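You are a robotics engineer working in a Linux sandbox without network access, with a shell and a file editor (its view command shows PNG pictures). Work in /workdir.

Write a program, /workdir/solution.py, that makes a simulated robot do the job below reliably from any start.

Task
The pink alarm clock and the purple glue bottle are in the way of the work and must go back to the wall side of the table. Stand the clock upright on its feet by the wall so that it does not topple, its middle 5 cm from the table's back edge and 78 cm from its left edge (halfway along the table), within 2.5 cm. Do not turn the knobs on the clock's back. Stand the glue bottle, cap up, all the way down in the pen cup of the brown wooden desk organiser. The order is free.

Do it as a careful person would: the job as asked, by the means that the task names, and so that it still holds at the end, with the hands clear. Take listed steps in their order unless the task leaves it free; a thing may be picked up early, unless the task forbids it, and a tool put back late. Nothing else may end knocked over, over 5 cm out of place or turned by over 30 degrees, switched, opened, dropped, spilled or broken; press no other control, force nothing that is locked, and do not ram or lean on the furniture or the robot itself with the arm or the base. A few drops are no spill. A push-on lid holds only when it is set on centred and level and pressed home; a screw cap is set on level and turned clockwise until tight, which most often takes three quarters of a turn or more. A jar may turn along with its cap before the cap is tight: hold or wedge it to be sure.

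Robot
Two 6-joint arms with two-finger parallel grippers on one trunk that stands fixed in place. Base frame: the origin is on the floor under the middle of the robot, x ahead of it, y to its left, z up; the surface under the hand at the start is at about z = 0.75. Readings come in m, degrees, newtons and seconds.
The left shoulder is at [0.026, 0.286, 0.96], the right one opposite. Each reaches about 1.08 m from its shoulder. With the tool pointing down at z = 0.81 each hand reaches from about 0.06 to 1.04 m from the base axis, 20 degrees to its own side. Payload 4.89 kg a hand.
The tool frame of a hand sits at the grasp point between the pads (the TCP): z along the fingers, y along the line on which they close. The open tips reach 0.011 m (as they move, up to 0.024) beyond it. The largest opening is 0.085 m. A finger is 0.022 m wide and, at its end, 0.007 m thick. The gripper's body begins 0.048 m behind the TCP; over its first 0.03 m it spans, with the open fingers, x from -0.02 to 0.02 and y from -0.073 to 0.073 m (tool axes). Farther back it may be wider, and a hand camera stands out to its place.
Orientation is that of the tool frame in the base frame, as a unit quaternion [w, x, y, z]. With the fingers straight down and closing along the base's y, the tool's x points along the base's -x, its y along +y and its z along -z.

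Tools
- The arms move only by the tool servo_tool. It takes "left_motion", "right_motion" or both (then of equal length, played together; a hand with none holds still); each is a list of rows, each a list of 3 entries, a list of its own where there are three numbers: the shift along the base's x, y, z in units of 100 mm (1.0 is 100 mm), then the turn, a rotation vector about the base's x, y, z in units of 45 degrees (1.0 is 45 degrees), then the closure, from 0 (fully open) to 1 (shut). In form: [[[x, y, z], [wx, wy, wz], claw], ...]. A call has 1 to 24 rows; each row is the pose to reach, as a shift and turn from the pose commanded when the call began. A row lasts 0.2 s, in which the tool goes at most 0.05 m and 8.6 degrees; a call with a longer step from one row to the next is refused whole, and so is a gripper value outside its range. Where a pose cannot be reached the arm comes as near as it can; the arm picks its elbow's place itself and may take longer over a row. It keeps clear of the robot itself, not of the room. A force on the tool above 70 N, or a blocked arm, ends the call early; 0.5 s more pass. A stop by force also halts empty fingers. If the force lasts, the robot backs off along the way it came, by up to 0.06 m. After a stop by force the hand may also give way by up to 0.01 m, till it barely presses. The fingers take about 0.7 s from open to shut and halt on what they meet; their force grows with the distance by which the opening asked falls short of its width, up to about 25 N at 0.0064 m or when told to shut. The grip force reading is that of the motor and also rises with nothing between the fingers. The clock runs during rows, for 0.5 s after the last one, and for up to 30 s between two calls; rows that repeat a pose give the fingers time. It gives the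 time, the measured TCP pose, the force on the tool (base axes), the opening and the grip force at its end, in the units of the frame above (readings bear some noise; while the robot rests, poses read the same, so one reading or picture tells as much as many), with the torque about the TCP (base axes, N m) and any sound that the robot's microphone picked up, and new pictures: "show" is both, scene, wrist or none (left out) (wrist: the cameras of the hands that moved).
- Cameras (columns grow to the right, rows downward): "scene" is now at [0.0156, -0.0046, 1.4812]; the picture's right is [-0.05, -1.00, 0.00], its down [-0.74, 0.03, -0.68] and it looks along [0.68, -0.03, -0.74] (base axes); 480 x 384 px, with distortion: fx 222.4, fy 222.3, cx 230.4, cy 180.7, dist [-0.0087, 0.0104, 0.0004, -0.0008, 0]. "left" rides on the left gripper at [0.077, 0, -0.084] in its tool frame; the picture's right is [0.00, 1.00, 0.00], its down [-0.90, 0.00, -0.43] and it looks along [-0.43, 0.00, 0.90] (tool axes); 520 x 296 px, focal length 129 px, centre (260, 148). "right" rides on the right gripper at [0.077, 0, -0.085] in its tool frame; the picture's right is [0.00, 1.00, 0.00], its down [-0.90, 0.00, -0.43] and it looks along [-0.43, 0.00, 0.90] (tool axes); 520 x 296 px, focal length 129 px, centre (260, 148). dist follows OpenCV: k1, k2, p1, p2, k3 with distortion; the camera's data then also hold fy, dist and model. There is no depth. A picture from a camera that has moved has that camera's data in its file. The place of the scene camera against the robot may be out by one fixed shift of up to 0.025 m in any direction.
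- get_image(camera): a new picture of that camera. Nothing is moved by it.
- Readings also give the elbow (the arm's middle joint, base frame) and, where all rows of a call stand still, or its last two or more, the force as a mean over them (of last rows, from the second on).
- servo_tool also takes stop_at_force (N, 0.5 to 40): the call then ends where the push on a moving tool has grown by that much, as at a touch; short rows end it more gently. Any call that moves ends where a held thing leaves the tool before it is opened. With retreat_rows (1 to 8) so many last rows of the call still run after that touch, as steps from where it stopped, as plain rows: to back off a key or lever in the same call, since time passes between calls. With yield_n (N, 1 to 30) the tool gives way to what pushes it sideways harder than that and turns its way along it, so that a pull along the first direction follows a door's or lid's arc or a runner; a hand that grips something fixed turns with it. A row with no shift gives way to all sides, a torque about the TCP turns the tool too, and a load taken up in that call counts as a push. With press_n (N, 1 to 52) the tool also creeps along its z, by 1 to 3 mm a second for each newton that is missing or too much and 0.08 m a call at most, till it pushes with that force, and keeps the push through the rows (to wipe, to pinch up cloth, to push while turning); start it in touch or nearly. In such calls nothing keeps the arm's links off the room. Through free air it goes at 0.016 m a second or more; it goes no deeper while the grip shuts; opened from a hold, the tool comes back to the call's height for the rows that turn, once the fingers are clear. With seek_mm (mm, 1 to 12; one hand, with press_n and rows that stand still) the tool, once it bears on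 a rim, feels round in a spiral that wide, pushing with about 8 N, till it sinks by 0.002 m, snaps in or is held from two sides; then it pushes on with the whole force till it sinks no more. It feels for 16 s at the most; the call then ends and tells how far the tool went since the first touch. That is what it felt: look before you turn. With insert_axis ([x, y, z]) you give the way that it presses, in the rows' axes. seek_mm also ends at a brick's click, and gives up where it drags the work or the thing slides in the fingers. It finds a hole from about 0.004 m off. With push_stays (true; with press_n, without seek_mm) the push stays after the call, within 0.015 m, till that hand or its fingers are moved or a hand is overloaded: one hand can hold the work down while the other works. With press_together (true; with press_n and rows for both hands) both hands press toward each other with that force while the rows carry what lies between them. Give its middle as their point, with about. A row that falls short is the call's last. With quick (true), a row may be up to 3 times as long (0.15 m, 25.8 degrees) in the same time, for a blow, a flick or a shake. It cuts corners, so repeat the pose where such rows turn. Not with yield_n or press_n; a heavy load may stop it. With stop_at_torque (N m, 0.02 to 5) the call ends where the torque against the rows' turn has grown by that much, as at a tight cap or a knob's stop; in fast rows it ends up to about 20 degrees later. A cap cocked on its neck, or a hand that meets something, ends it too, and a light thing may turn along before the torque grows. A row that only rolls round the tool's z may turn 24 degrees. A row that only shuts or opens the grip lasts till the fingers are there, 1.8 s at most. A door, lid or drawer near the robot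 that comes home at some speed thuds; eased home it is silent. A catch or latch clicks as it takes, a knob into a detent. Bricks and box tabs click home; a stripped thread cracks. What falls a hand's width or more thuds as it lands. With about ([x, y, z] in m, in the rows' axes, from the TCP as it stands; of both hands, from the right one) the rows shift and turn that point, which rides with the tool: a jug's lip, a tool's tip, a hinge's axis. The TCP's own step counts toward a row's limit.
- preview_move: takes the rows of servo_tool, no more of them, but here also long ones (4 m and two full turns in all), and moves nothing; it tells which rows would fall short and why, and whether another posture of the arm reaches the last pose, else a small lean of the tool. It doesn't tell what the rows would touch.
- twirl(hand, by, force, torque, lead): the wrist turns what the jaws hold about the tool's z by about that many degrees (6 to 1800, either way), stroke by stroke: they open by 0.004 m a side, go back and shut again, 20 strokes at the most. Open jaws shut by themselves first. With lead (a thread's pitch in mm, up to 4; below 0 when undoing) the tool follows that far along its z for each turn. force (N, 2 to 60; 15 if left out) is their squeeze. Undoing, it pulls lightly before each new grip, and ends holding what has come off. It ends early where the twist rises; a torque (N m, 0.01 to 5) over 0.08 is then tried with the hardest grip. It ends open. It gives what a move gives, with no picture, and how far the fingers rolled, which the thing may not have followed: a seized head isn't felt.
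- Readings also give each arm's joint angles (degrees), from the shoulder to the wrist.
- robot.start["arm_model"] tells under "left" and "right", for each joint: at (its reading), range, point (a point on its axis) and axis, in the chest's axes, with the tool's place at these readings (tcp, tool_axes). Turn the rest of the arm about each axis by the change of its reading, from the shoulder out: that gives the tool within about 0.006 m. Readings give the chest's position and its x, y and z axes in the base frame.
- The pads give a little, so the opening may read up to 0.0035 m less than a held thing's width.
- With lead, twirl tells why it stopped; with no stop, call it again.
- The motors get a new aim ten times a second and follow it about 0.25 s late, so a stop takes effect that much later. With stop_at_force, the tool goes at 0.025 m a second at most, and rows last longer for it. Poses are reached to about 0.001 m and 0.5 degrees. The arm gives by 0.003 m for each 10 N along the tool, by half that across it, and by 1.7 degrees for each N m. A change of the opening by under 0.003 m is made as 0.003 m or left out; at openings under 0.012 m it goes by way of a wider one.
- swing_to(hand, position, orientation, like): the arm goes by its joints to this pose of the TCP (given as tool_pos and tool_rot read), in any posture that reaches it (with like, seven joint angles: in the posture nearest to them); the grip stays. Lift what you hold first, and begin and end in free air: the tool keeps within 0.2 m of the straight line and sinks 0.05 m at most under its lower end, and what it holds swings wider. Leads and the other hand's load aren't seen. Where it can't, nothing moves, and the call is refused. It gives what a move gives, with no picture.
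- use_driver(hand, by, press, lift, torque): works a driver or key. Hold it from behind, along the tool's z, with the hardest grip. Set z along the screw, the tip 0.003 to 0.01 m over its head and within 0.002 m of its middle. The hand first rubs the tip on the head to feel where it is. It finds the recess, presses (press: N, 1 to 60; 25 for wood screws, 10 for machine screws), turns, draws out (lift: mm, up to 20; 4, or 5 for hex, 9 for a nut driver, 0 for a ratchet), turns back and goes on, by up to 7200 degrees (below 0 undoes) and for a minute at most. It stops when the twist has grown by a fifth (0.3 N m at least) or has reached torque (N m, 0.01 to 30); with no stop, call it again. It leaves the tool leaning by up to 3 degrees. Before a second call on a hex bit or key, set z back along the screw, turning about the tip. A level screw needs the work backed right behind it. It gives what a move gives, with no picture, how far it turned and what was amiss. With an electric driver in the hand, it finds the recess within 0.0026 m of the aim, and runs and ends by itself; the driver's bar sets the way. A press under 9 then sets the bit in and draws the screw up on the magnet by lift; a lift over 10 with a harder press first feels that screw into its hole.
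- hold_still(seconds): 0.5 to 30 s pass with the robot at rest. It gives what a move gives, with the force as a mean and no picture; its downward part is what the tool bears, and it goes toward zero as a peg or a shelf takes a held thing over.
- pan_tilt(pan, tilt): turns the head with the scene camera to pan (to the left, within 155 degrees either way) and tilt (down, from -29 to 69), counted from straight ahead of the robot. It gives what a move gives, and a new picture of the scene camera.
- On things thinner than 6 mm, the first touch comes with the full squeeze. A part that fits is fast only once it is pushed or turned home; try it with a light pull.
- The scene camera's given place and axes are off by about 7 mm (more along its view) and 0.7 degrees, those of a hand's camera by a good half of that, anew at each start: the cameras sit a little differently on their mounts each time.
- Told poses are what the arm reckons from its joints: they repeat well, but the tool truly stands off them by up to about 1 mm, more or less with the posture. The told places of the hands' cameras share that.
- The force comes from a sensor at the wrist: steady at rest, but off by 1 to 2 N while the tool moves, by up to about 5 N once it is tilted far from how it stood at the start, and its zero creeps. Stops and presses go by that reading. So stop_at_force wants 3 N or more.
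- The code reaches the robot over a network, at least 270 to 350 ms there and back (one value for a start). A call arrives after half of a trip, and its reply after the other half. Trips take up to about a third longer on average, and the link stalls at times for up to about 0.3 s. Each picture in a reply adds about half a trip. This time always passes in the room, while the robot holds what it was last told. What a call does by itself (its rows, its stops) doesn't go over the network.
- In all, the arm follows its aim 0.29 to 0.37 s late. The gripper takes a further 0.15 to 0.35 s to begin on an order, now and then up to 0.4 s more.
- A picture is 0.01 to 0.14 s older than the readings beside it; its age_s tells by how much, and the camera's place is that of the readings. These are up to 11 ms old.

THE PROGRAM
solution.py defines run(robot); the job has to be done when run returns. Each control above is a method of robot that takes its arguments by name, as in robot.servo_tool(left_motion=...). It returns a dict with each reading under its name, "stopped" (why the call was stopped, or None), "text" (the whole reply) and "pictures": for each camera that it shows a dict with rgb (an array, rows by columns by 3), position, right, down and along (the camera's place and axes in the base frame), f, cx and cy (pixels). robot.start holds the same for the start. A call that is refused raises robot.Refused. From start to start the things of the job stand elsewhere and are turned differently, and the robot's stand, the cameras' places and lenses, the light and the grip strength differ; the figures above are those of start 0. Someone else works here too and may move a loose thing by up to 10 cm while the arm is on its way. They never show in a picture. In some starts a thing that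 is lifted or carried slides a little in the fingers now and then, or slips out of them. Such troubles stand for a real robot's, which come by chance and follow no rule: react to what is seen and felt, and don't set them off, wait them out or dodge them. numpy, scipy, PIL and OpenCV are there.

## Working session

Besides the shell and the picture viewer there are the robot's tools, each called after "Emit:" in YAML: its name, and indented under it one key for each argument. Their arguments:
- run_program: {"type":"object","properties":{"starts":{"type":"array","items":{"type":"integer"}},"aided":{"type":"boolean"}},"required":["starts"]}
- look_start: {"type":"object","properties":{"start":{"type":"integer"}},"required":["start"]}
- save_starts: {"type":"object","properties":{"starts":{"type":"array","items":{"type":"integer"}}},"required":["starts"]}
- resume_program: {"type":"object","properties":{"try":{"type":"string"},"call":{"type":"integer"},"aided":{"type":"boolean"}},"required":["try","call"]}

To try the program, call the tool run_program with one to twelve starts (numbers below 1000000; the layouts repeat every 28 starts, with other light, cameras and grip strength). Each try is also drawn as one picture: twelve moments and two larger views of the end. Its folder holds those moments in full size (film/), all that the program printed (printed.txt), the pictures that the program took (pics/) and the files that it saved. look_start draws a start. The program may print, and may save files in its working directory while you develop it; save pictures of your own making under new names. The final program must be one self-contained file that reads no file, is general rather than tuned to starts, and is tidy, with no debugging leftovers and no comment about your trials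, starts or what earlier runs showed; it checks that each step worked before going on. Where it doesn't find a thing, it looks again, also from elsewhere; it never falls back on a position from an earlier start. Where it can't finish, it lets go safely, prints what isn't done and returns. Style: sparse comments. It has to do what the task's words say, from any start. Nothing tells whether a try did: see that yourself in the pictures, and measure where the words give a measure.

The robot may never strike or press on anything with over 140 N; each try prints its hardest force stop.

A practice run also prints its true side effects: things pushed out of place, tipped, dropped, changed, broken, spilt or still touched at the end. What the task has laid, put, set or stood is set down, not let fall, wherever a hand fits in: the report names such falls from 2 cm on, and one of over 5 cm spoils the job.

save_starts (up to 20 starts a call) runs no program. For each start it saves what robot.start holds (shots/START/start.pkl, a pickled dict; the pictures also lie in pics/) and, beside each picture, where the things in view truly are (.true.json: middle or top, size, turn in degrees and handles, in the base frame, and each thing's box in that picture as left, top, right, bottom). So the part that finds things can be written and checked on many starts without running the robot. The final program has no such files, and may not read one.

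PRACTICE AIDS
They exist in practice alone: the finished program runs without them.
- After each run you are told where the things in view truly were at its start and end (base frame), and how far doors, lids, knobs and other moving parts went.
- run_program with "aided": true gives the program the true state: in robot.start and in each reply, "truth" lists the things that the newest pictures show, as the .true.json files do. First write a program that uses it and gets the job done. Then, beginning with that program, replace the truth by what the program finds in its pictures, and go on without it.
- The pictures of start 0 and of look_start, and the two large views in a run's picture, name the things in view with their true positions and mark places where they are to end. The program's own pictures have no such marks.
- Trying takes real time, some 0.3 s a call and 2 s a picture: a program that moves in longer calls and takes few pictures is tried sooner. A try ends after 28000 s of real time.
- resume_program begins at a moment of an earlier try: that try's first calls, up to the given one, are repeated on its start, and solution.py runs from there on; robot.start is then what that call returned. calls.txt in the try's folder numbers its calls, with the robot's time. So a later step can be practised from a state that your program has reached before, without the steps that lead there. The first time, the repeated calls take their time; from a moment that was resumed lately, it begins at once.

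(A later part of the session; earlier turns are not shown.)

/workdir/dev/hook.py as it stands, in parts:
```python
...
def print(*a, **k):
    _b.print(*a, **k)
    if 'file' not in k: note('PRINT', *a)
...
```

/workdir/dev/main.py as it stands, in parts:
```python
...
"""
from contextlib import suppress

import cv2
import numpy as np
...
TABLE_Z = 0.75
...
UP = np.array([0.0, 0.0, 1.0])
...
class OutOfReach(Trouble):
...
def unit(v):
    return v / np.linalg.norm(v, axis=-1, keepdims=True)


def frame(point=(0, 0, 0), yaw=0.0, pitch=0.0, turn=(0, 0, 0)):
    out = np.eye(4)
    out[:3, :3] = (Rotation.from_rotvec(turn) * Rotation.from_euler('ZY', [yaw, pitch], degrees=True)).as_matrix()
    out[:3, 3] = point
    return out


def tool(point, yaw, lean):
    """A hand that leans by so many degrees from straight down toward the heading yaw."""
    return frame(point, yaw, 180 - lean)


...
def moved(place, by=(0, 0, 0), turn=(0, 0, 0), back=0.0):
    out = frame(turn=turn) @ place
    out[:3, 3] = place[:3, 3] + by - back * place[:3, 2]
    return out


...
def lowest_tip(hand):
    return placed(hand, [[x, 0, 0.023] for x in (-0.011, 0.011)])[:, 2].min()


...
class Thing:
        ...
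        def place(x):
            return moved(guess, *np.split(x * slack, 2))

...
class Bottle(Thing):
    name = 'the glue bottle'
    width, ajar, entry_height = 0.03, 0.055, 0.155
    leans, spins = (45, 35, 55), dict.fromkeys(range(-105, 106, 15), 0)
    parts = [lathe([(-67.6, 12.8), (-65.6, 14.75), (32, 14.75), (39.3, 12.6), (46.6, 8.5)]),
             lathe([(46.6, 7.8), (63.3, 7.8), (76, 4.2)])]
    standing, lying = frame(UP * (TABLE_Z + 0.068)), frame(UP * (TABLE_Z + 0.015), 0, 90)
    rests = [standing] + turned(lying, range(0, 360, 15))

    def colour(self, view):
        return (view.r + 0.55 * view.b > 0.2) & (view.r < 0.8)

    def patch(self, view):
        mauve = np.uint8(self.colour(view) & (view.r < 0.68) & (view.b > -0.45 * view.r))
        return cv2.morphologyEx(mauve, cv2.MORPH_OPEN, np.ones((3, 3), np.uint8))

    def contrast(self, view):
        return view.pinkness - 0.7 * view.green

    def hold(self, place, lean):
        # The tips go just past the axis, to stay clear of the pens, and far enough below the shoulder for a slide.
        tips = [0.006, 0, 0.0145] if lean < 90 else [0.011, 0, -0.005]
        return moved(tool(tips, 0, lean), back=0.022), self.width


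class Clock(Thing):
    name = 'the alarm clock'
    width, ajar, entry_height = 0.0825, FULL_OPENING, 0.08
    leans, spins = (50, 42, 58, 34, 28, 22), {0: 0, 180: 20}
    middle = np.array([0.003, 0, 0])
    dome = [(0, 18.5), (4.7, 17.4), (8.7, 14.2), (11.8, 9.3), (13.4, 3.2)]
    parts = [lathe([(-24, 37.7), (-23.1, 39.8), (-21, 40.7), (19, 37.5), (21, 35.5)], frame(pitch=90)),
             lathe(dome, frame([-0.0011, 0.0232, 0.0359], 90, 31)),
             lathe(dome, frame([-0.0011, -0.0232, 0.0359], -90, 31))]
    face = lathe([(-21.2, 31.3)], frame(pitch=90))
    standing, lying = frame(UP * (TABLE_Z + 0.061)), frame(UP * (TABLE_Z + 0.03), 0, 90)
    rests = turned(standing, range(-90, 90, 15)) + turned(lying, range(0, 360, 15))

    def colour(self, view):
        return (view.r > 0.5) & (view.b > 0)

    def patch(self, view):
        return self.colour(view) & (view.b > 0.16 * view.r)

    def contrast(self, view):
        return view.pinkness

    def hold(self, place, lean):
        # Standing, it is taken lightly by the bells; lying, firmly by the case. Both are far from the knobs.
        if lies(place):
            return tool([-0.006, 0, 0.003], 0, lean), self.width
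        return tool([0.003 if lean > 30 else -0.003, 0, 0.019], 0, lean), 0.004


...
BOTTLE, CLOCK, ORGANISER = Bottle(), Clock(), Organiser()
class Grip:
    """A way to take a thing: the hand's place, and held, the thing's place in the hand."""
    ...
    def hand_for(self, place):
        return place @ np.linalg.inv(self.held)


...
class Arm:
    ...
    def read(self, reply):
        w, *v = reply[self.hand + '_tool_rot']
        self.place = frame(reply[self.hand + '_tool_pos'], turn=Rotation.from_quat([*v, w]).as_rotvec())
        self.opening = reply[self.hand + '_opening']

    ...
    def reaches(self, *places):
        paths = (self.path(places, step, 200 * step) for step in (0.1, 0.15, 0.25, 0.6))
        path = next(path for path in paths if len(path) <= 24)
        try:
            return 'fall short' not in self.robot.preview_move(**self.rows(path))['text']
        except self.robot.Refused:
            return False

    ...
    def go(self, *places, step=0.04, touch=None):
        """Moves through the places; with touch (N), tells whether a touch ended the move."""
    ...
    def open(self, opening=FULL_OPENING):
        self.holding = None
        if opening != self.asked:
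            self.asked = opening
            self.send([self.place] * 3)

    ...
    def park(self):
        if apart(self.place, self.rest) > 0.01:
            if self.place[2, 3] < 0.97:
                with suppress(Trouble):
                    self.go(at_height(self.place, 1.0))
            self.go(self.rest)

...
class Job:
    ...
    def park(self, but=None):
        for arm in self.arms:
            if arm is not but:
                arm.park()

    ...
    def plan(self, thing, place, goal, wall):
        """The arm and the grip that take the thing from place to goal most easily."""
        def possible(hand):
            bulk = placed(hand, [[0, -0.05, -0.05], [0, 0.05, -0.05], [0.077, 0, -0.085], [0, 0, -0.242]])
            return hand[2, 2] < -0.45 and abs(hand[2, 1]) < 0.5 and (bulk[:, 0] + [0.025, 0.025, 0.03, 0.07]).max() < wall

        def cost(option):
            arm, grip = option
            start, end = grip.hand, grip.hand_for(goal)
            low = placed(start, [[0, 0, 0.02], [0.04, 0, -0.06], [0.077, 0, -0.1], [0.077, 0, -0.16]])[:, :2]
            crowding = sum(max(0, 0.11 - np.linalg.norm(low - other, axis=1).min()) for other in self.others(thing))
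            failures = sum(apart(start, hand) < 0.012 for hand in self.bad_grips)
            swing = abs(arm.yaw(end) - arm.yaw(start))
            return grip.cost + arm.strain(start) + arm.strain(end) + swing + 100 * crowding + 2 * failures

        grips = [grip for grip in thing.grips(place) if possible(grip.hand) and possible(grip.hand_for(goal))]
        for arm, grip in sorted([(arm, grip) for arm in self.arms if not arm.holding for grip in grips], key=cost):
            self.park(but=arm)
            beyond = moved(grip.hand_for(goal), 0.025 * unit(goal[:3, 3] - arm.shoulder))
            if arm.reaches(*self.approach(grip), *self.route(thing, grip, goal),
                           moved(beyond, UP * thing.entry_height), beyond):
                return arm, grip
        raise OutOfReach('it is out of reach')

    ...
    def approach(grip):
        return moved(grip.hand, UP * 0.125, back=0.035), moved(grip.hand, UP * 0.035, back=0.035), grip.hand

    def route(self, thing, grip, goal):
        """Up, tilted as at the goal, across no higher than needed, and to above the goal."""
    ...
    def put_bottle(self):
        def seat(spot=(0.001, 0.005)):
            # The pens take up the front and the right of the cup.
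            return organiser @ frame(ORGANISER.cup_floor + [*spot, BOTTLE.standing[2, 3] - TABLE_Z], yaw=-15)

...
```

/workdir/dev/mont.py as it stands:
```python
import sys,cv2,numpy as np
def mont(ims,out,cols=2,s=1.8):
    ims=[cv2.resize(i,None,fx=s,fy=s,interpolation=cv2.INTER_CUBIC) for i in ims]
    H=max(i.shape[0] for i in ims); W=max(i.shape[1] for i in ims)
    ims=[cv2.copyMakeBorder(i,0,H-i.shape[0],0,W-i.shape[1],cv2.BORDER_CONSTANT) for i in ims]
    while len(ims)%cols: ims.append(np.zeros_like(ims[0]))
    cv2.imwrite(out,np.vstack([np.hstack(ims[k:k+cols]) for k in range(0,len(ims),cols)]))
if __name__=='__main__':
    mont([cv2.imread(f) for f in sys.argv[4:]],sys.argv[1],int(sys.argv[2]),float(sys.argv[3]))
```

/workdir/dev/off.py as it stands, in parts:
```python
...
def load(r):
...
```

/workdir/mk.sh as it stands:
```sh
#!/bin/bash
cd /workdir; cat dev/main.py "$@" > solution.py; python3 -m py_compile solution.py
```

```bash
cd /workdir && for s in 14 3 6 8 17 5; do echo "== $s"; awk '/see_held the glue/{p=1} p{print} /edge 1/{exit}' runs/031_start$s/notes.txt | cut -c1-160 | head -n -6 | grep -v get_image; done; grep plan runs/031_start*/notes.txt | cut -c1-120
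```

```text
== 14
   see_held the glue bottle [ 0.963  -0.1292  0.9775] yaw -13.8 tilt 1.6 held [16.2  0.1 25.9]
   search the desk organiser [ 0.965  -0.1808  0.7963] yaw -0.2 tilt 0.1
33 servo right 62.9 [0.9603, -0.1271, 0.9969] [-0.1, 0.1, 0.5] 0.0304  
34 servo right 68.6 [0.9612, -0.1276, 0.8906] [0.3, 0.0, -0.3] 0.0304 stopped in row 24 (right hand): the force on the tool changed by as mu 
35 servo right 71.3 [0.9598, -0.1276, 0.997] [-0.6, 0.3, -0.5] 0.0304  
   see_held the glue bottle [ 0.965  -0.1288  0.9666] yaw -13.6 tilt 0.8 held [17.   0.2 25.7]
   search the desk organiser [ 0.9647 -0.1803  0.7962] yaw -0.1 tilt 0.1
37 servo right 73.3 [0.9612, -0.1276, 0.9979] [-0.5, 0.1, -0.4] 0.0304  
38 servo right 79.1 [0.9614, -0.1277, 0.8787] [-0.5, 0.1, 0.5] 0.0304  
39 servo right 80.6 [0.9611, -0.1276, 0.8693] [-1.0, -0.1, 0.2] 0.0304  
40 servo right 82.6 [0.961, -0.1275, 0.8689] [-0.4, 0.0, 0.5] 0.0389  
41 servo right 84.8 [0.9159, -0.1137, 0.9198] [0.3, -0.1, -0.7] 0.0389  
42 servo right 87.4 [0.9159, -0.1136, 0.9198] [0.2, 0.3, 0.1] 0.0848  
== 3
   see_held the glue bottle [ 0.9648 -0.1784  0.9755] yaw -11.2 tilt 2.8 held [17.2 -0.  27.1]
   search the desk organiser [ 0.9658 -0.2304  0.7965] yaw -0.1 tilt 0.1
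33 servo right 59.2 [0.9613, -0.1769, 0.9992] [-0.3, 0.4, -0.2] 0.0308  
34 servo right 65.0 [0.9627, -0.1771, 0.8927] [0.2, 0.3, -0.5] 0.0308 stopped in row 24 (right hand): the force on the tool changed by as mu 
35 servo right 67.6 [0.9608, -0.1765, 0.999] [0.1, 0.2, -0.9] 0.0308  
   see_held the glue bottle [ 0.9662 -0.1786  0.967 ] yaw -16.5 tilt 0.6 held [17.1  0.2 27.7]
   search the desk organiser [ 0.9656 -0.2301  0.7964] yaw -0.1 tilt 0.0
37 servo right 69.7 [0.9608, -0.176, 0.9998] [0.2, 0.2, -1.0] 0.0308  
38 servo right 75.4 [0.9618, -0.177, 0.8829] [-0.4, 0.0, -0.4] 0.0308  
39 servo right 77.0 [0.9605, -0.1765, 0.8685] [-0.3, 0.3, -0.4] 0.0308  
40 servo right 78.9 [0.9605, -0.1766, 0.8685] [-0.1, 0.0, 0.2] 0.0392  
41 servo right 81.1 [0.9157, -0.1621, 0.9204] [0.1, 0.2, -0.3] 0.0392  
42 servo right 83.4 [0.9157, -0.1621, 0.9205] [-0.1, 0.3, -0.2] 0.0851  
== 6
   see_held the glue bottle [ 0.9658 -0.1296  0.9706] yaw -15.5 tilt 1.9 held [19.7  0.2 31.7]
   search the desk organiser [ 0.9658 -0.1809  0.7962] yaw 0.0 tilt 0.0
32 servo right 56.5 [0.9597, -0.1273, 1.0043] [0.5, -0.7, -2.9] 0.0299  
33 servo right 62.4 [0.9598, -0.1271, 0.8912] [0.5, -0.1, -2.2] 0.0299 stopped in row 24 (right hand): the force on the tool changed by as mu 
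34 servo right 64.9 [0.9599, -0.1276, 1.0034] [0.8, -0.2, -3.2] 0.0299  
   see_held the glue bottle [ 0.967  -0.1295  0.9669] yaw -15.4 tilt 0.7 held [19.8 -0.1 31.5]
   search the desk organiser [ 0.9658 -0.181   0.7962] yaw 0.1 tilt 0.1
36 servo right 66.8 [0.9597, -0.1287, 1.0045] [0.2, 0.2, -2.6] 0.0299  
37 servo right 72.5 [0.9599, -0.1281, 0.8877] [0.8, 0.2, -2.5] 0.0299  
38 servo right 74.3 [0.9598, -0.1281, 0.8689] [1.1, 0.6, -2.0] 0.0299  
39 servo right 76.2 [0.9597, -0.1282, 0.8689] [1.3, 0.1, -1.8] 0.038  
40 servo right 78.3 [0.9136, -0.1168, 0.9196] [1.1, 0.0, -2.9] 0.038  
41 servo right 80.5 [0.9136, -0.1169, 0.9198] [0.8, 0.0, -2.9] 0.0853  
== 8
   see_held the glue bottle [ 0.963  -0.3301  0.9747] yaw -15.7 tilt 1.8 held [17.8 -0.2 27.7]
   search the desk organiser [ 0.9643 -0.3816  0.7961] yaw 0.0 tilt 0.1
32 servo right 56.0 [0.9598, -0.3278, 0.9996] [0.7, 0.4, -0.9] 0.0308  
33 servo right 61.7 [0.9593, -0.3285, 0.8833] [0.1, 0.1, -0.8] 0.0308  
34 servo right 63.2 [0.9601, -0.3285, 0.8686] [-0.8, 0.6, -1.2] 0.0308  
35 servo right 65.2 [0.96, -0.3289, 0.8681] [0.5, 0.3, -1.2] 0.0393  
36 servo right 67.3 [0.9132, -0.3169, 0.9185] [0.3, 0.2, -0.4] 0.0393  
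37 servo right 69.4 [0.9133, -0.3169, 0.9187] [0.2, 0.1, -0.2] 0.0852  
== 17
   see_held the glue bottle [ 0.9653 -0.0784  0.9683] yaw -16.6 tilt 1.6 held [21.8  0.3 33.3]
   search the desk organiser [ 0.9655 -0.1305  0.7964] yaw -0.0 tilt 0.1
33 servo right 62.3 [0.9595, -0.0775, 1.0062] [0.0, -1.8, 1.1] 0.03  
34 servo right 68.2 [0.9599, -0.0775, 0.8917] [-0.8, -1.2, 2.1] 0.03 stopped in row 24 (right hand): the force on the tool changed by as mu 
35 servo right 70.8 [0.9598, -0.077, 1.0064] [0.4, -1.4, 1.1] 0.03  
   see_held the glue bottle [ 0.9669 -0.0787  0.9686] yaw -16.5 tilt 0.4 held [20.7  0.1 32.5]
   search the desk organiser [ 0.9655 -0.1307  0.7963] yaw -0.1 tilt 0.0
37 servo right 73.0 [0.9589, -0.0773, 1.0056] [0.3, -1.1, 1.2] 0.03  
38 servo right 78.9 [0.9598, -0.0783, 0.8919] [0.0, -1.1, 2.1] 0.03 stopped in row 24 (right hand): the force on the tool changed by as mu 
39 servo right 81.5 [0.9589, -0.0776, 1.0051] [0.3, -1.3, 1.4] 0.03  
   see_held the glue bottle [ 0.9665 -0.0792  0.9677] yaw -13.7 tilt 1.7 held [20.1  0.3 32.5]
   search the desk organiser [ 0.9656 -0.1308  0.7964] yaw -0.0 tilt 0.0
41 servo right 83.6 [0.9566, -0.0798, 1.0046] [0.1, -2.0, 0.7] 0.03  
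42 servo right 89.4 [0.9576, -0.0804, 0.8875] [0.1, -1.0, 1.8] 0.03  
43 servo right 91.2 [0.9569, -0.0803, 0.8691] [0.3, -1.1, 1.9] 0.03  
44 servo right 93.2 [0.9569, -0.0802, 0.8688] [0.2, -1.1, 1.9] 0.038  
45 servo right 95.3 [0.9087, -0.0692, 0.9183] [0.5, -1.3, 1.8] 0.038  
46 servo right 97.7 [0.9087, -0.0692, 0.9186] [0.5, -1.7, 2.0] 0.0853  
== 5
   see_held the glue bottle [ 0.97   -0.1305  0.9746] yaw -13.5 tilt 0.4 held [13.7 -0.3 30.5]
   search the desk organiser [ 0.9656 -0.1802  0.7961] yaw 0.1 tilt 0.0
59 servo right 111.5 [0.9555, -0.1255, 0.9991] [-2.5, 0.8, 0.7] 0.03  
60 servo right 117.3 [0.9551, -0.1251, 0.8825] [-2.1, 0.2, 0.5] 0.03  
61 servo right 118.9 [0.9561, -0.1242, 0.8687] [-2.5, 0.4, 0.4] 0.03  
62 servo right 120.8 [0.956, -0.1244, 0.8685] [-2.5, 0.5, 1.0] 0.0381  
63 servo right 123.0 [0.9089, -0.11, 0.9185] [-2.1, 0.6, 0.7] 0.0381  
64 servo right 125.2 [0.9089, -0.11, 0.9183] [-2.5, 0.7, 0.7] 0.0853  
runs/031_start11/notes.txt:   plan right [0.2739 0.0275 0.848 ] yaw -74.7 tilt 135.0
runs/031_start11/notes.txt:   plan left [ 0.4582 -0.0912  0.8299] yaw 3.1 tilt 130.0
runs/031_start13/notes.txt:   plan left [0.3397 0.1191 0.848 ] yaw 60.5 tilt 135.0
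runs/031_start13/notes.txt:   plan left [ 0.4567 -0.0401  0.83  ] yaw 6.2 tilt 130.0
runs/031_start14/notes.txt:   plan right [0.2643 0.2652 0.848 ] yaw 75.1 tilt 135.0
runs/031_start14/notes.txt:   plan left [ 0.4613 -0.0909  0.83  ] yaw -3.8 tilt 130.0
runs/031_start14/notes.txt:   plan left [ 0.4616 -0.0921  0.8299] yaw -4.4 tilt 130.0
runs/031_start14/notes.txt:   plan left [ 0.4721 -0.1056  0.83  ] yaw -2.1 tilt 130.0
runs/031_start14/notes.txt:   plan left [ 0.478  -0.1078  0.83  ] yaw -6.5 tilt 130.0
runs/031_start17/notes.txt:   plan right [0.4225 0.2786 0.848 ] yaw 29.4 tilt 135.0
runs/031_start17/notes.txt:   plan left [ 0.461  -0.0415  0.83  ] yaw -6.1 tilt 130.0
runs/031_start3/notes.txt:   plan right [0.4142 0.1374 0.848 ] yaw -12.1 tilt 135.0
runs/031_start3/notes.txt:   plan left [ 0.4611 -0.1408  0.83  ] yaw -2.9 tilt 130.0
runs/031_start3/notes.txt:   plan left [ 0.4619 -0.1423  0.83  ] yaw -4.3 tilt 130.0
runs/031_start3/notes.txt:   plan left [ 0.4591 -0.1337  0.83  ] yaw 1.2 tilt 130.0
runs/031_start5/notes.txt:   plan right [ 0.2667 -0.0536  0.848 ] yaw -74.8 tilt 135.0
runs/031_start5/notes.txt:   plan right [ 0.7477 -0.11    0.7768] yaw -74.0 tilt 133.7
runs/031_start5/notes.txt:   plan left [ 0.4622 -0.0907  0.8299] yaw -1.9 tilt 130.0
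runs/031_start6/notes.txt:   plan right [0.2747 0.2063 0.848 ] yaw 75.3 tilt 135.0
runs/031_start6/notes.txt:   plan left [ 0.4627 -0.0909  0.8299] yaw -1.6 tilt 130.0
runs/031_start8/notes.txt:   plan right [0.3091 0.1142 0.848 ] yaw -62.4 tilt 135.0
runs/031_start8/notes.txt:   plan left [ 0.4577 -0.2912  0.8299] yaw 1.8 tilt 130.0
```

```bash
cd /workdir && python3 - <<'E'
import json,glob
seen=set()
for f in glob.glob('shots/*/pics/*.true.json')+glob.glob('shots/*/*.true.json')+glob.glob('runs/*/pics/*.true.json')[:400]:
    d=json.load(open(f))
    L=d if isinstance(d,list) else d.get('things',d.get('truth',[]))
    for t in L:
        if t['name'] in('pink marker','ballpoint pen','organiser pen cup','desk organiser') and t['name'] not in seen:
            seen.add(t['name']); print(f,t)
E
cat dev/pv.py; python3 dev/pv.py 1 2 031_start14:32,43
```

```text
shots/3/pics/000_scene.true.json {'name': 'organiser pen cup', 'top': [0.966, -0.184, 0.754], 'size': [0.044, 0.048], 'yaw': -90.0}
import pickle,sys,numpy as np
sys.path[:0]=['/workdir/dev']
from mont import mont
ims=[]
for a in sys.argv[3:]:
    r,ks=a.split(':'); L=pickle.load(open(f'/workdir/runs/{r}/calls.pkl','rb'))
    for k in ks.split(','):
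        ims+=[np.ascontiguousarray(p['rgb'][:,:,::-1]) for p in L[int(k)][2]['pictures'].values()]
mont(ims,'/tmp/a.png',int(sys.argv[1]),float(sys.argv[2]))
```

```bash
cd /workdir && python3 - <<'E'
import pickle,glob
seen=set()
for f in glob.glob('runs/*/calls.pkl'):
    try: L=pickle.load(open(f,'rb'))
    except Exception: continue
    for c in L:
        if isinstance(c[2],dict):
            for t in c[2].get('truth',[]):
                if t['name'] in('pink marker','ballpoint pen') and t['name'] not in seen:
                    seen.add(t['name']); print(f,t)
    if len(seen)==2: break
import cv2,numpy as np
L=pickle.load(open('runs/031_start14/calls.pkl','rb'))
ims=[]
for k in (13,32,43):
    if L[k][0]=='get_image':
        im=list(L[k][2]['pictures'].values())[0]['rgb'][:,:,::-1]
        ims.append(cv2.resize(im[40:260,160:360],None,fx=3,fy=3,interpolation=cv2.INTER_CUBIC))
cv2.imwrite('/tmp/a.png',np.clip(np.hstack(ims)*1.6,0,255).astype(np.uint8))
E
```

```text
(no output)
```

View /tmp/a.png

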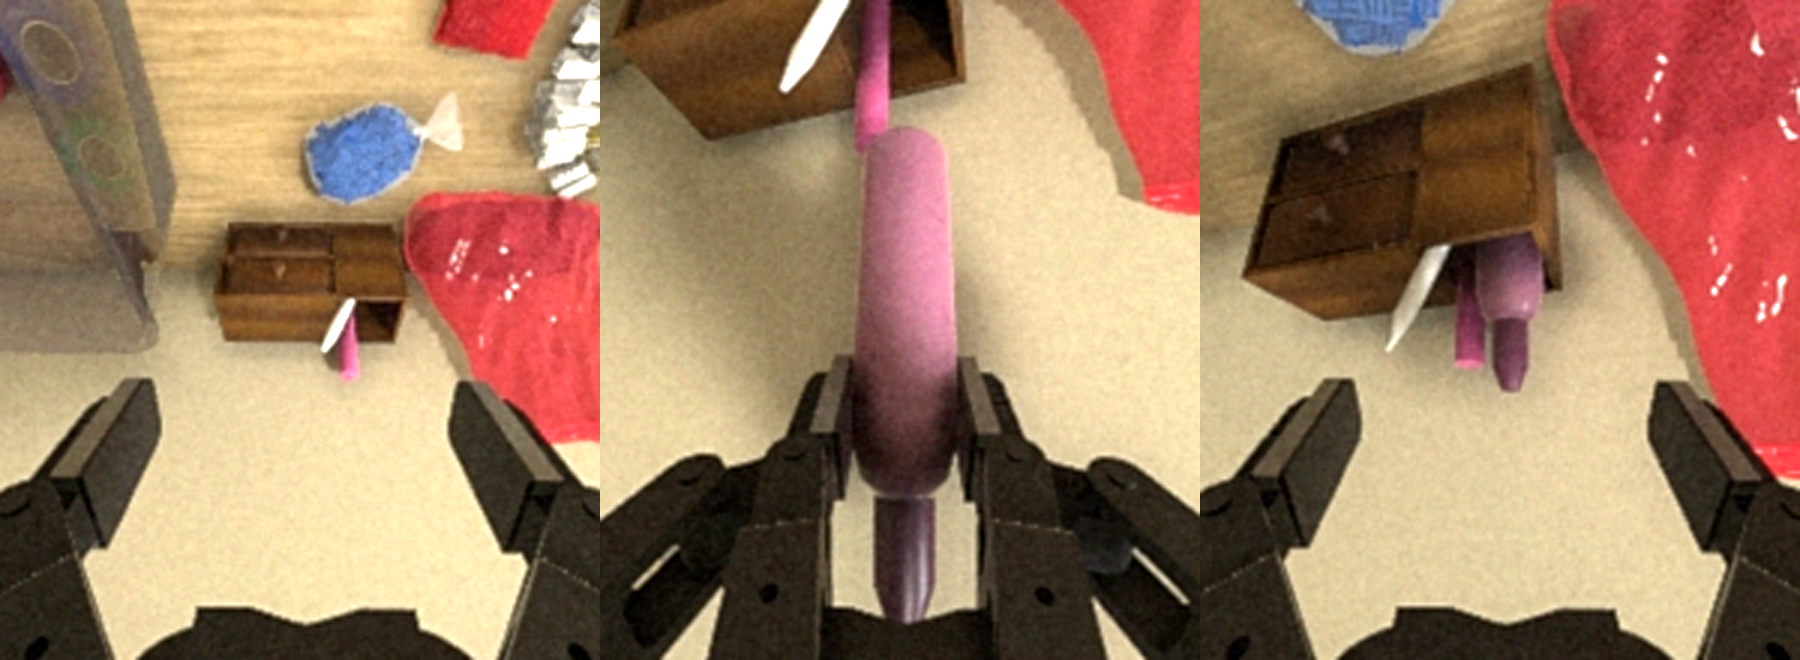

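```bash
cd /workdir && cat > dev/x_drawer.py <<'E'

def run(robot):
    arm = Arm(robot, 'right')
    arm.asked = 0.0
    def show(tag):
        r = robot.get_image(camera='right')
        T = {t['name']: t for t in r.get('truth', [])}
        print(tag, np.round(arm.place[:3, 3], 4), 'tip', round(lowest_tip(arm.place), 4))
        for n in ('organiser upper drawer', 'glue bottle', 'pink marker', 'ballpoint pen', 'desk organiser'):
            if n in T: print('    ', {k: v for k, v in T[n].items() if k not in ('box', 'handles')})
    show('start')
    arm.go(moved(arm.place, UP * (0.844 - lowest_tip(arm.place))), step=0.005, touch=4)
    show('down')
    arm.open(arm.opening + 0.008)
    show('open')
    arm.go(moved(arm.place, back=0.07), step=0.012)
    show('back')
E
./mk.sh dev/x_drawer.py; grep -n "" runs/031_start8/calls.txt | sed -n 28,38p | cut -c1-120
```

```text
28:28 46.7 s servo_tool
29:29 48.4 s servo_tool
30:30 54.1 s servo_tool
31:31 54.5 s get_image
32:32 56.0 s servo_tool
33:33 61.7 s servo_tool
34:34 63.2 s servo_tool
35:35 65.2 s servo_tool
36:36 67.3 s servo_tool
37:37 69.4 s servo_tool
38:38 69.7 s get_image
```

Emit:
resume_program:
  try: "031_start8"
  call: 33
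  aided: true

```text
start 8: the program ran to its end; ended at 69 s after 7 calls; force stops 0; side effects: none; picture: runs/032_start8/film.png
truly, at the start (base frame, m): alarm clock middle [0.46, -0.291, 0.821], turned -90.0 degrees; work table middle [0.599, -0.08, 0.375], turned -90.0 degrees; glue bottle middle [0.314, 0.107, 0.818], turned -147.0 degrees; organiser pen cup top [0.966, -0.334, 0.754], turned -90.0 degrees; pass tray middle [0.503, -0.397, 0.763], turned -90.0 degrees; flexible wire lead middle [0.575, -0.19, 0.783], turned 122.0 degrees; glue bottle cap middle [0.314, 0.107, 0.88], turned -147.0 degrees; checker power switch middle [0.588, -0.497, 0.791], turned to -12.0 degrees (shut -12.0, open 12.0); flexible wire lead middle [0.601, -0.19, 0.775], turned 135.0 degrees; checker test key middle [0.588, -0.535, 0.794], slid to -0.0 (shut 0.0, open 0.003); banded lead hank middle [0.611, -0.158, 0.769], turned -90.0 degrees; clip checker middle [0.615, -0.535, 0.778], turned -90.0 degrees; flexible wire lead middle [0.541, -0.063, 0.754], turned 80.0 degrees; flexible wire lead middle [0.612, 0.262, 0.754], turned 26.0 degrees; rework tray middle [0.503, -0.577, 0.763], turned -90.0 degrees; stiff wire lead middle [0.695, 0.24, 0.77], turned -11.0 degrees
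truly, at the end (base frame, m): alarm clock middle [0.46, -0.291, 0.821], turned -90.0 degrees; work table middle [0.599, -0.08, 0.375], turned -90.0 degrees; glue bottle middle [0.967, -0.329, 0.822], turned -113.0 degrees; organiser pen cup top [0.966, -0.334, 0.754], turned -90.0 degrees; glue bottle cap middle [0.967, -0.329, 0.884], turned -113.0 degrees; ballpoint pen middle [0.945, -0.344, 0.82], turned -86.0 degrees; pink marker middle [0.982, -0.35, 0.819], turned -89.0 degrees; organiser upper drawer middle [0.961, -0.407, 0.812], slid to 0.0018 (shut 0.0, open 0.042); desk organiser middle [0.966, -0.381, 0.796], turned -90.0 degrees; knotted bag of clips middle [0.867, -0.346, 0.765]; big bag of terminal locks middle [0.96, -0.205, 0.801]; organiser lower drawer middle [0.963, -0.407, 0.768], slid to 0.0 (shut 0.0, open 0.042); small bag of terminal locks middle [0.776, -0.275, 0.759]; flexible wire lead middle [0.864, -0.161, 0.77], turned 177.0 degrees; flexible wire lead middle [0.851, -0.14, 0.767], turned -175.0 degrees; flexible wire lead middle [0.789, -0.148, 0.788], turned 156.0 degrees
truly, parts that move: checker power switch turns from -12 (shut) to 12 (open) degrees: -12 at the start, -12 to -12 on the way, -12 at the end; checker test key slides from 0 (shut) to 3 (open) mm: -0 at the start, -0 to -0 on the way, -0 at the end; organiser upper drawer slides from 0 (shut) to 42 (open) mm: 0 at the start, 0 to 1.8 on the way, 1.8 at the end; organiser lower drawer slides from 0 (shut) to 42 (open) mm: 0 at the start, 0 to 0 on the way, 0 at the end
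 -0.381, 0.796], 'size': [0.15, 0.06, 0.092], 'yaw': -90.0, 'tilt': 0, 'foot_top_z': [0.75, 0.842]}
down [ 0.9591 -0.3286  0.8682] tip 0.8439
     {'name': 'organiser upper drawer', 'centre': [0.961, -0.407, 0.812], 'moves': 'slides', 'axis': [-1.0, 0.0, 0.0], 'now': 0.0018, 'shut_open': [0.0, 0.042]}
     {'name': 'glue bottle', 'centre': [0.967, -0.329, 0.838], 'size': [0.031, 0.031, 0.137], 'yaw': -111.0, 'tilt': 2, 'foot_top_z': [0.769, 0.907]}
     {'name': 'pink marker', 'centre': [0.984, -0.35, 0.819], 'size': [0.015, 0.014, 0.13], 'yaw': -90.0, 'tilt': 2, 'foot_top_z': [0.754, 0.884]}
     {'name': 'ballpoint pen', 'centre': [0.945, -0.344, 0.82], 'size': [0.008, 0.008, 0.141], 'yaw': -88.0, 'tilt': 24, 'foot_top_z': [0.754, 0.886]}
     {'name': 'desk organiser', 'centre': [0.966, -0.381, 0.796], 'size': [0.15, 0.06, 0.092], 'yaw': -90.0, 'tilt': 0, 'foot_top_z': [0.75, 0.842]}
open [ 0.9591 -0.3286  0.8682] tip 0.8439
     {'name': 'organiser upper drawer', 'centre': [0.961, -0.407, 0.812], 'moves': 'slides', 'axis': [-1.0, 0.0, 0.0], 'now': 0.0018, 'shut_open': [0.0, 0.042]}
     {'name': 'glue bottle', 'centre': [0.967, -0.329, 0.822], 'size': [0.031, 0.031, 0.137], 'yaw': -113.0, 'tilt': 0, 'foot_top_z': [0.754, 0.891]}
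     {'name': 'pink marker', 'centre': [0.982, -0.35, 0.819], 'size': [0.015, 0.014, 0.13], 'yaw': -89.0, 'tilt': 1, 'foot_top_z': [0.754, 0.884]}
     {'name': 'ballpoint pen', 'centre': [0.945, -0.344, 0.82], 'size': [0.008, 0.008, 0.141], 'yaw': -86.0, 'tilt': 24, 'foot_top_z': [0.754, 0.886]}
     {'name': 'desk organiser', 'centre': [0.966, -0.381, 0.796], 'size': [0.15, 0.06, 0.092], 'yaw': -90.0, 'tilt': 0, 'foot_top_z': [0.75, 0.842]}
back [ 0.9132 -0.3168  0.9185] tip 0.8942
     {'name': 'organiser upper drawer', 'centre': [0.961, -0.407, 0.812], 'moves': 'slides', 'axis': [-1.0, 0.0, 0.0], 'now': 0.0018, 'shut_open': [0.0, 0.042]}
     {'name': 'glue bottle', 'centre': [0.967, -0.329, 0.822], 'size': [0.031, 0.031, 0.137], 'yaw': -113.0, 'tilt': 0, 'foot_top_z': [0.754, 0.891]}
     {'name': 'pink marker', 'centre': [0.982, -0.35, 0.819], 'size': [0.015, 0.014, 0.13], 'yaw': -89.0, 'tilt': 0, 'foot_top_z': [0.754, 0.884]}
     {'name': 'ballpoint pen', 'centre': [0.945, -0.344, 0.82], 'size': [0.008, 0.008, 0.141], 'yaw': -86.0, 'tilt': 24, 'foot_top_z': [0.754, 0.886]}
     {'name': 'desk organiser', 'centre': [0.966, -0.381, 0.796], 'size': [0.15, 0.06, 0.092], 'yaw': -90.0, 'tilt': 0, 'foot_top_z': [0.75, 0.842]}
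```

```bash
cd /workdir && python3 - <<'E'
s=open('dev/main.py').read()
s=s.replace("tips = [0.006, 0, 0.0145] if","tips = [0.003, 0, 0.0145] if")
s=s.replace("BOTTLE.standing[2, 3] - TABLE_Z], yaw=-15)","BOTTLE.standing[2, 3] - TABLE_Z], yaw=-27)")
open('dev/main.py','w').write(s)
E
cat > dev/x_reach2.py <<'E'

def run(robot):
    job = Job(robot)
    job.park()
    for tx, ty in ((0.599,-0.08),(0.599,0.17),(0.599,0.22),(0.649,-0.13),(0.649,-0.08),(0.649,0.02),(0.649,0.07),(0.649,0.12),(0.649,0.17),(0.649,0.22),(0.699,0.02),(0.699,0.12)):
        row = []
        for yaw in (-15, -27):
            goal = frame([tx + 0.368, ty - 0.249, 0.822], yaw)
            ok = ''
            for arm in job.arms:
                for lean in (35, 45, 55):
                    hand, sq = BOTTLE.hold(goal, lean)
                    g = Grip(goal, hand, 0.03, sq, 0)
                    beyond = moved(g.hand, 0.025 * unit(goal[:3, 3] - arm.shoulder))
                    if arm.reaches(moved(beyond, UP * 0.155), beyond): ok += f' {arm.hand[0]}{lean}'
            row.append(f'{yaw}:{ok}')
        print(tx, ty, ' | '.join(row))
E
./mk.sh dev/x_reach2.py
```

```text
(no output)
```

Emit:
run_program:
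  starts: [0]
  aided: true

```text
start 0: the program ran to its end; ended at 56 s after 146 calls; force stops 0; side effects: none; picture: runs/033_start0/film.png
truly, at the start (base frame, m): alarm clock middle [0.51, -0.241, 0.821], turned -90.0 degrees; work table middle [0.648, -0.03, 0.375], turned -90.0 degrees; glue bottle middle [0.293, 0.082, 0.818], turned -15.0 degrees; organiser pen cup top [1.016, -0.284, 0.754], turned -90.0 degrees; flexible wire lead middle [0.591, -0.014, 0.754], turned 80.0 degrees; checker power switch middle [0.638, -0.447, 0.791], turned to -12.0 degrees (shut -12.0, open 12.0); stiff wire lead middle [0.79, 0.232, 0.769], turned -173.0 degrees; checker test key middle [0.638, -0.485, 0.794], slid to -0.0 (shut 0.0, open 0.003); stiff wire lead middle [0.791, 0.246, 0.765], turned 159.0 degrees; alarm switch middle [0.532, -0.236, 0.831], slid to 0.0 (shut 0.0, open 0.009); flexible wire lead middle [0.662, 0.312, 0.754], turned 26.0 degrees; stiff wire lead middle [0.745, 0.29, 0.77], turned -11.0 degrees; stiff wire lead middle [0.765, 0.271, 0.766], turned -35.0 degrees; clock time knob middle [0.533, -0.257, 0.813], turned to -0.0 degrees (shut 0.0, open 360.0); stiff wire lead middle [0.777, 0.286, 0.772], turned -168.0 degrees; stiff wire lead middle [0.757, 0.299, 0.77], turned -167.0 degrees
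truly, at the end (base frame, m): alarm clock middle [0.51, -0.241, 0.821], turned -90.0 degrees; work table middle [0.648, -0.03, 0.375], turned -90.0 degrees; glue bottle middle [0.293, 0.082, 0.818], turned -15.0 degrees; organiser pen cup top [1.016, -0.284, 0.754], turned -90.0 degrees
truly, parts that move: checker power switch turns from -12 (shut) to 12 (open) degrees: -12 at the start, -12 to -12 on the way, -12 at the end; checker test key slides from 0 (shut) to 3 (open) mm: -0 at the start, -0 to -0 on the way, -0 at the end; alarm switch slides from 0 (shut) to 9 (open) mm: 0 at the start, 0 to 0 on the way, 0 at the end; clock time knob turns from 0 (shut) to 360 (open) degrees: -0 at the start, -0 to -0 on the way, -0 at the end; clock alarm knob turns from 0 (shut) to 360 (open) degrees: -0 at the start, -0 to -0 on the way, -0 at the end
0.599 -0.08 -15: r35 r45 r55 | -27: r35 r45 r55
0.599 0.17 -15: l45 l55 r35 r45 r55 | -27: l45 l55 r45 r55
0.599 0.22 -15: l45 l55 r45 r55 | -27: l35 l45 l55 r55
0.649 -0.13 -15: r35 r45 r55 | -27: r35 r45 r55
0.649 -0.08 -15: r35 r45 r55 | -27: r35 r45 r55
0.649 0.02 -15: r35 r45 r55 | -27: r35 r45 r55
0.649 0.07 -15: r35 r45 r55 | -27: r45 r55
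0.649 0.12 -15: r45 r55 | -27: r55
0.649 0.17 -15: r55 | -27:
0.649 0.22 -15: l55 | -27: l55
0.699 0.02 -15: r45 r55 | -27:
0.699 0.12 -15: | -27:
```

```bash
cd /workdir && python3 - <<'E'
s=open('dev/main.py').read()
old=s[s.index("        # The tips go just past the axis"):s.index("class Clock(Thing)")]
new='''        # The tips go just past the axis, to stay clear of the pens, and far enough below the shoulder for a slide.
        tips = [0.011, 0, -0.005]
        if lean < 90:
            tips = [0.011 * (1 - np.cos(np.radians(lean))), 0, 0.0067 + 0.011 * np.sin(np.radians(lean))]
        return moved(tool(tips, 0, lean), back=0.022), self.width


'''
s=s.replace(old,new).replace("leans, spins = (45, 35, 55), dict","leans, spins = (45, 35, 55, 62), dict")
open('dev/main.py','w').write(s)
E
sed -i 's/for lean in (35, 45, 55)/for lean in (55, 62)/; s/for yaw in (-15, -27)/for yaw in (-27,)/' dev/x_reach2.py; ./mk.sh dev/x_reach2.py
```

```text
(no output)
```

Emit:
run_program:
  starts: [0]
  aided: true

```text
start 0: the program ran to its end; ended at 22 s after 50 calls; force stops 0; side effects: none; picture: runs/034_start0/film.png
truly, at the start (base frame, m): alarm clock middle [0.51, -0.241, 0.821], turned -90.0 degrees; work table middle [0.648, -0.03, 0.375], turned -90.0 degrees; glue bottle middle [0.293, 0.082, 0.818], turned -15.0 degrees; organiser pen cup top [1.016, -0.284, 0.754], turned -90.0 degrees; flexible wire lead middle [0.591, -0.014, 0.754], turned 80.0 degrees; checker power switch middle [0.638, -0.447, 0.791], turned to -12.0 degrees (shut -12.0, open 12.0); stiff wire lead middle [0.79, 0.232, 0.769], turned -173.0 degrees; checker test key middle [0.638, -0.485, 0.794], slid to -0.0 (shut 0.0, open 0.003); stiff wire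 lead middle [0.791, 0.246, 0.765], turned 159.0 degrees; alarm switch middle [0.532, -0.236, 0.831], slid to 0.0 (shut 0.0, open 0.009); flexible wire lead middle [0.662, 0.312, 0.754], turned 26.0 degrees; stiff wire lead middle [0.745, 0.29, 0.77], turned -11.0 degrees; stiff wire lead middle [0.765, 0.271, 0.766], turned -35.0 degrees; clock time knob middle [0.533, -0.257, 0.813], turned to -0.0 degrees (shut 0.0, open 360.0); stiff wire lead middle [0.777, 0.286, 0.772], turned -168.0 degrees; stiff wire lead middle [0.757, 0.299, 0.77], turned -167.0 degrees
truly, at the end (base frame, m): alarm clock middle [0.51, -0.241, 0.821], turned -90.0 degrees; work table middle [0.648, -0.03, 0.375], turned -90.0 degrees; glue bottle middle [0.293, 0.082, 0.818], turned -15.0 degrees; organiser pen cup top [1.016, -0.284, 0.754], turned -90.0 degrees
truly, parts that move: checker power switch turns from -12 (shut) to 12 (open) degrees: -12 at the start, -12 to -12 on the way, -12 at the end; checker test key slides from 0 (shut) to 3 (open) mm: -0 at the start, -0 to -0 on the way, -0 at the end; alarm switch slides from 0 (shut) to 9 (open) mm: 0 at the start, 0 to 0 on the way, 0 at the end; clock time knob turns from 0 (shut) to 360 (open) degrees: -0 at the start, -0 to -0 on the way, -0 at the end; clock alarm knob turns from 0 (shut) to 360 (open) degrees: -0 at the start, -0 to -0 on the way, -0 at the end
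0.599 -0.08 -27: r55 r62
0.599 0.17 -27: l55 l62 r55 r62
0.599 0.22 -27: l55 l62 r55 r62
0.649 -0.13 -27: r55 r62
0.649 -0.08 -27: r55 r62
0.649 0.02 -27: r55 r62
0.649 0.07 -27: r55 r62
0.649 0.12 -27: r55 r62
0.649 0.17 -27:
0.649 0.22 -27: l55 l62
0.699 0.02 -27: r62
0.699 0.12 -27:
```

```bash
cd /workdir && python3 - <<'E'
s=open('dev/main.py').read()
old=s[s.index("        for arm, grip in sorted([(arm, grip) for arm in self.arms if not arm.holding"):s.index("        raise OutOfReach('it is out of reach')")]
new='''        options = sorted([(arm, grip) for arm in self.arms if not arm.holding for grip in grips], key=cost)
        for spare_reach, (arm, grip) in product((0.025, 0.008), options):
            self.park(but=arm)
            beyond = moved(grip.hand_for(goal), spare_reach * unit(goal[:3, 3] - arm.shoulder))
            if arm.reaches(*self.approach(grip), *self.route(thing, grip, goal),
                           moved(beyond, UP * thing.entry_height), beyond):
                return arm, grip
'''
s=s.replace(old,new).replace("from contextlib import suppress\n","from contextlib import suppress\nfrom itertools import product\n").replace("(45, 35, 55, 62)","(45, 35, 55)")
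open('dev/main.py','w').write(s)
E
./mk.sh dev/hook.py
```

```text
(no output)
```

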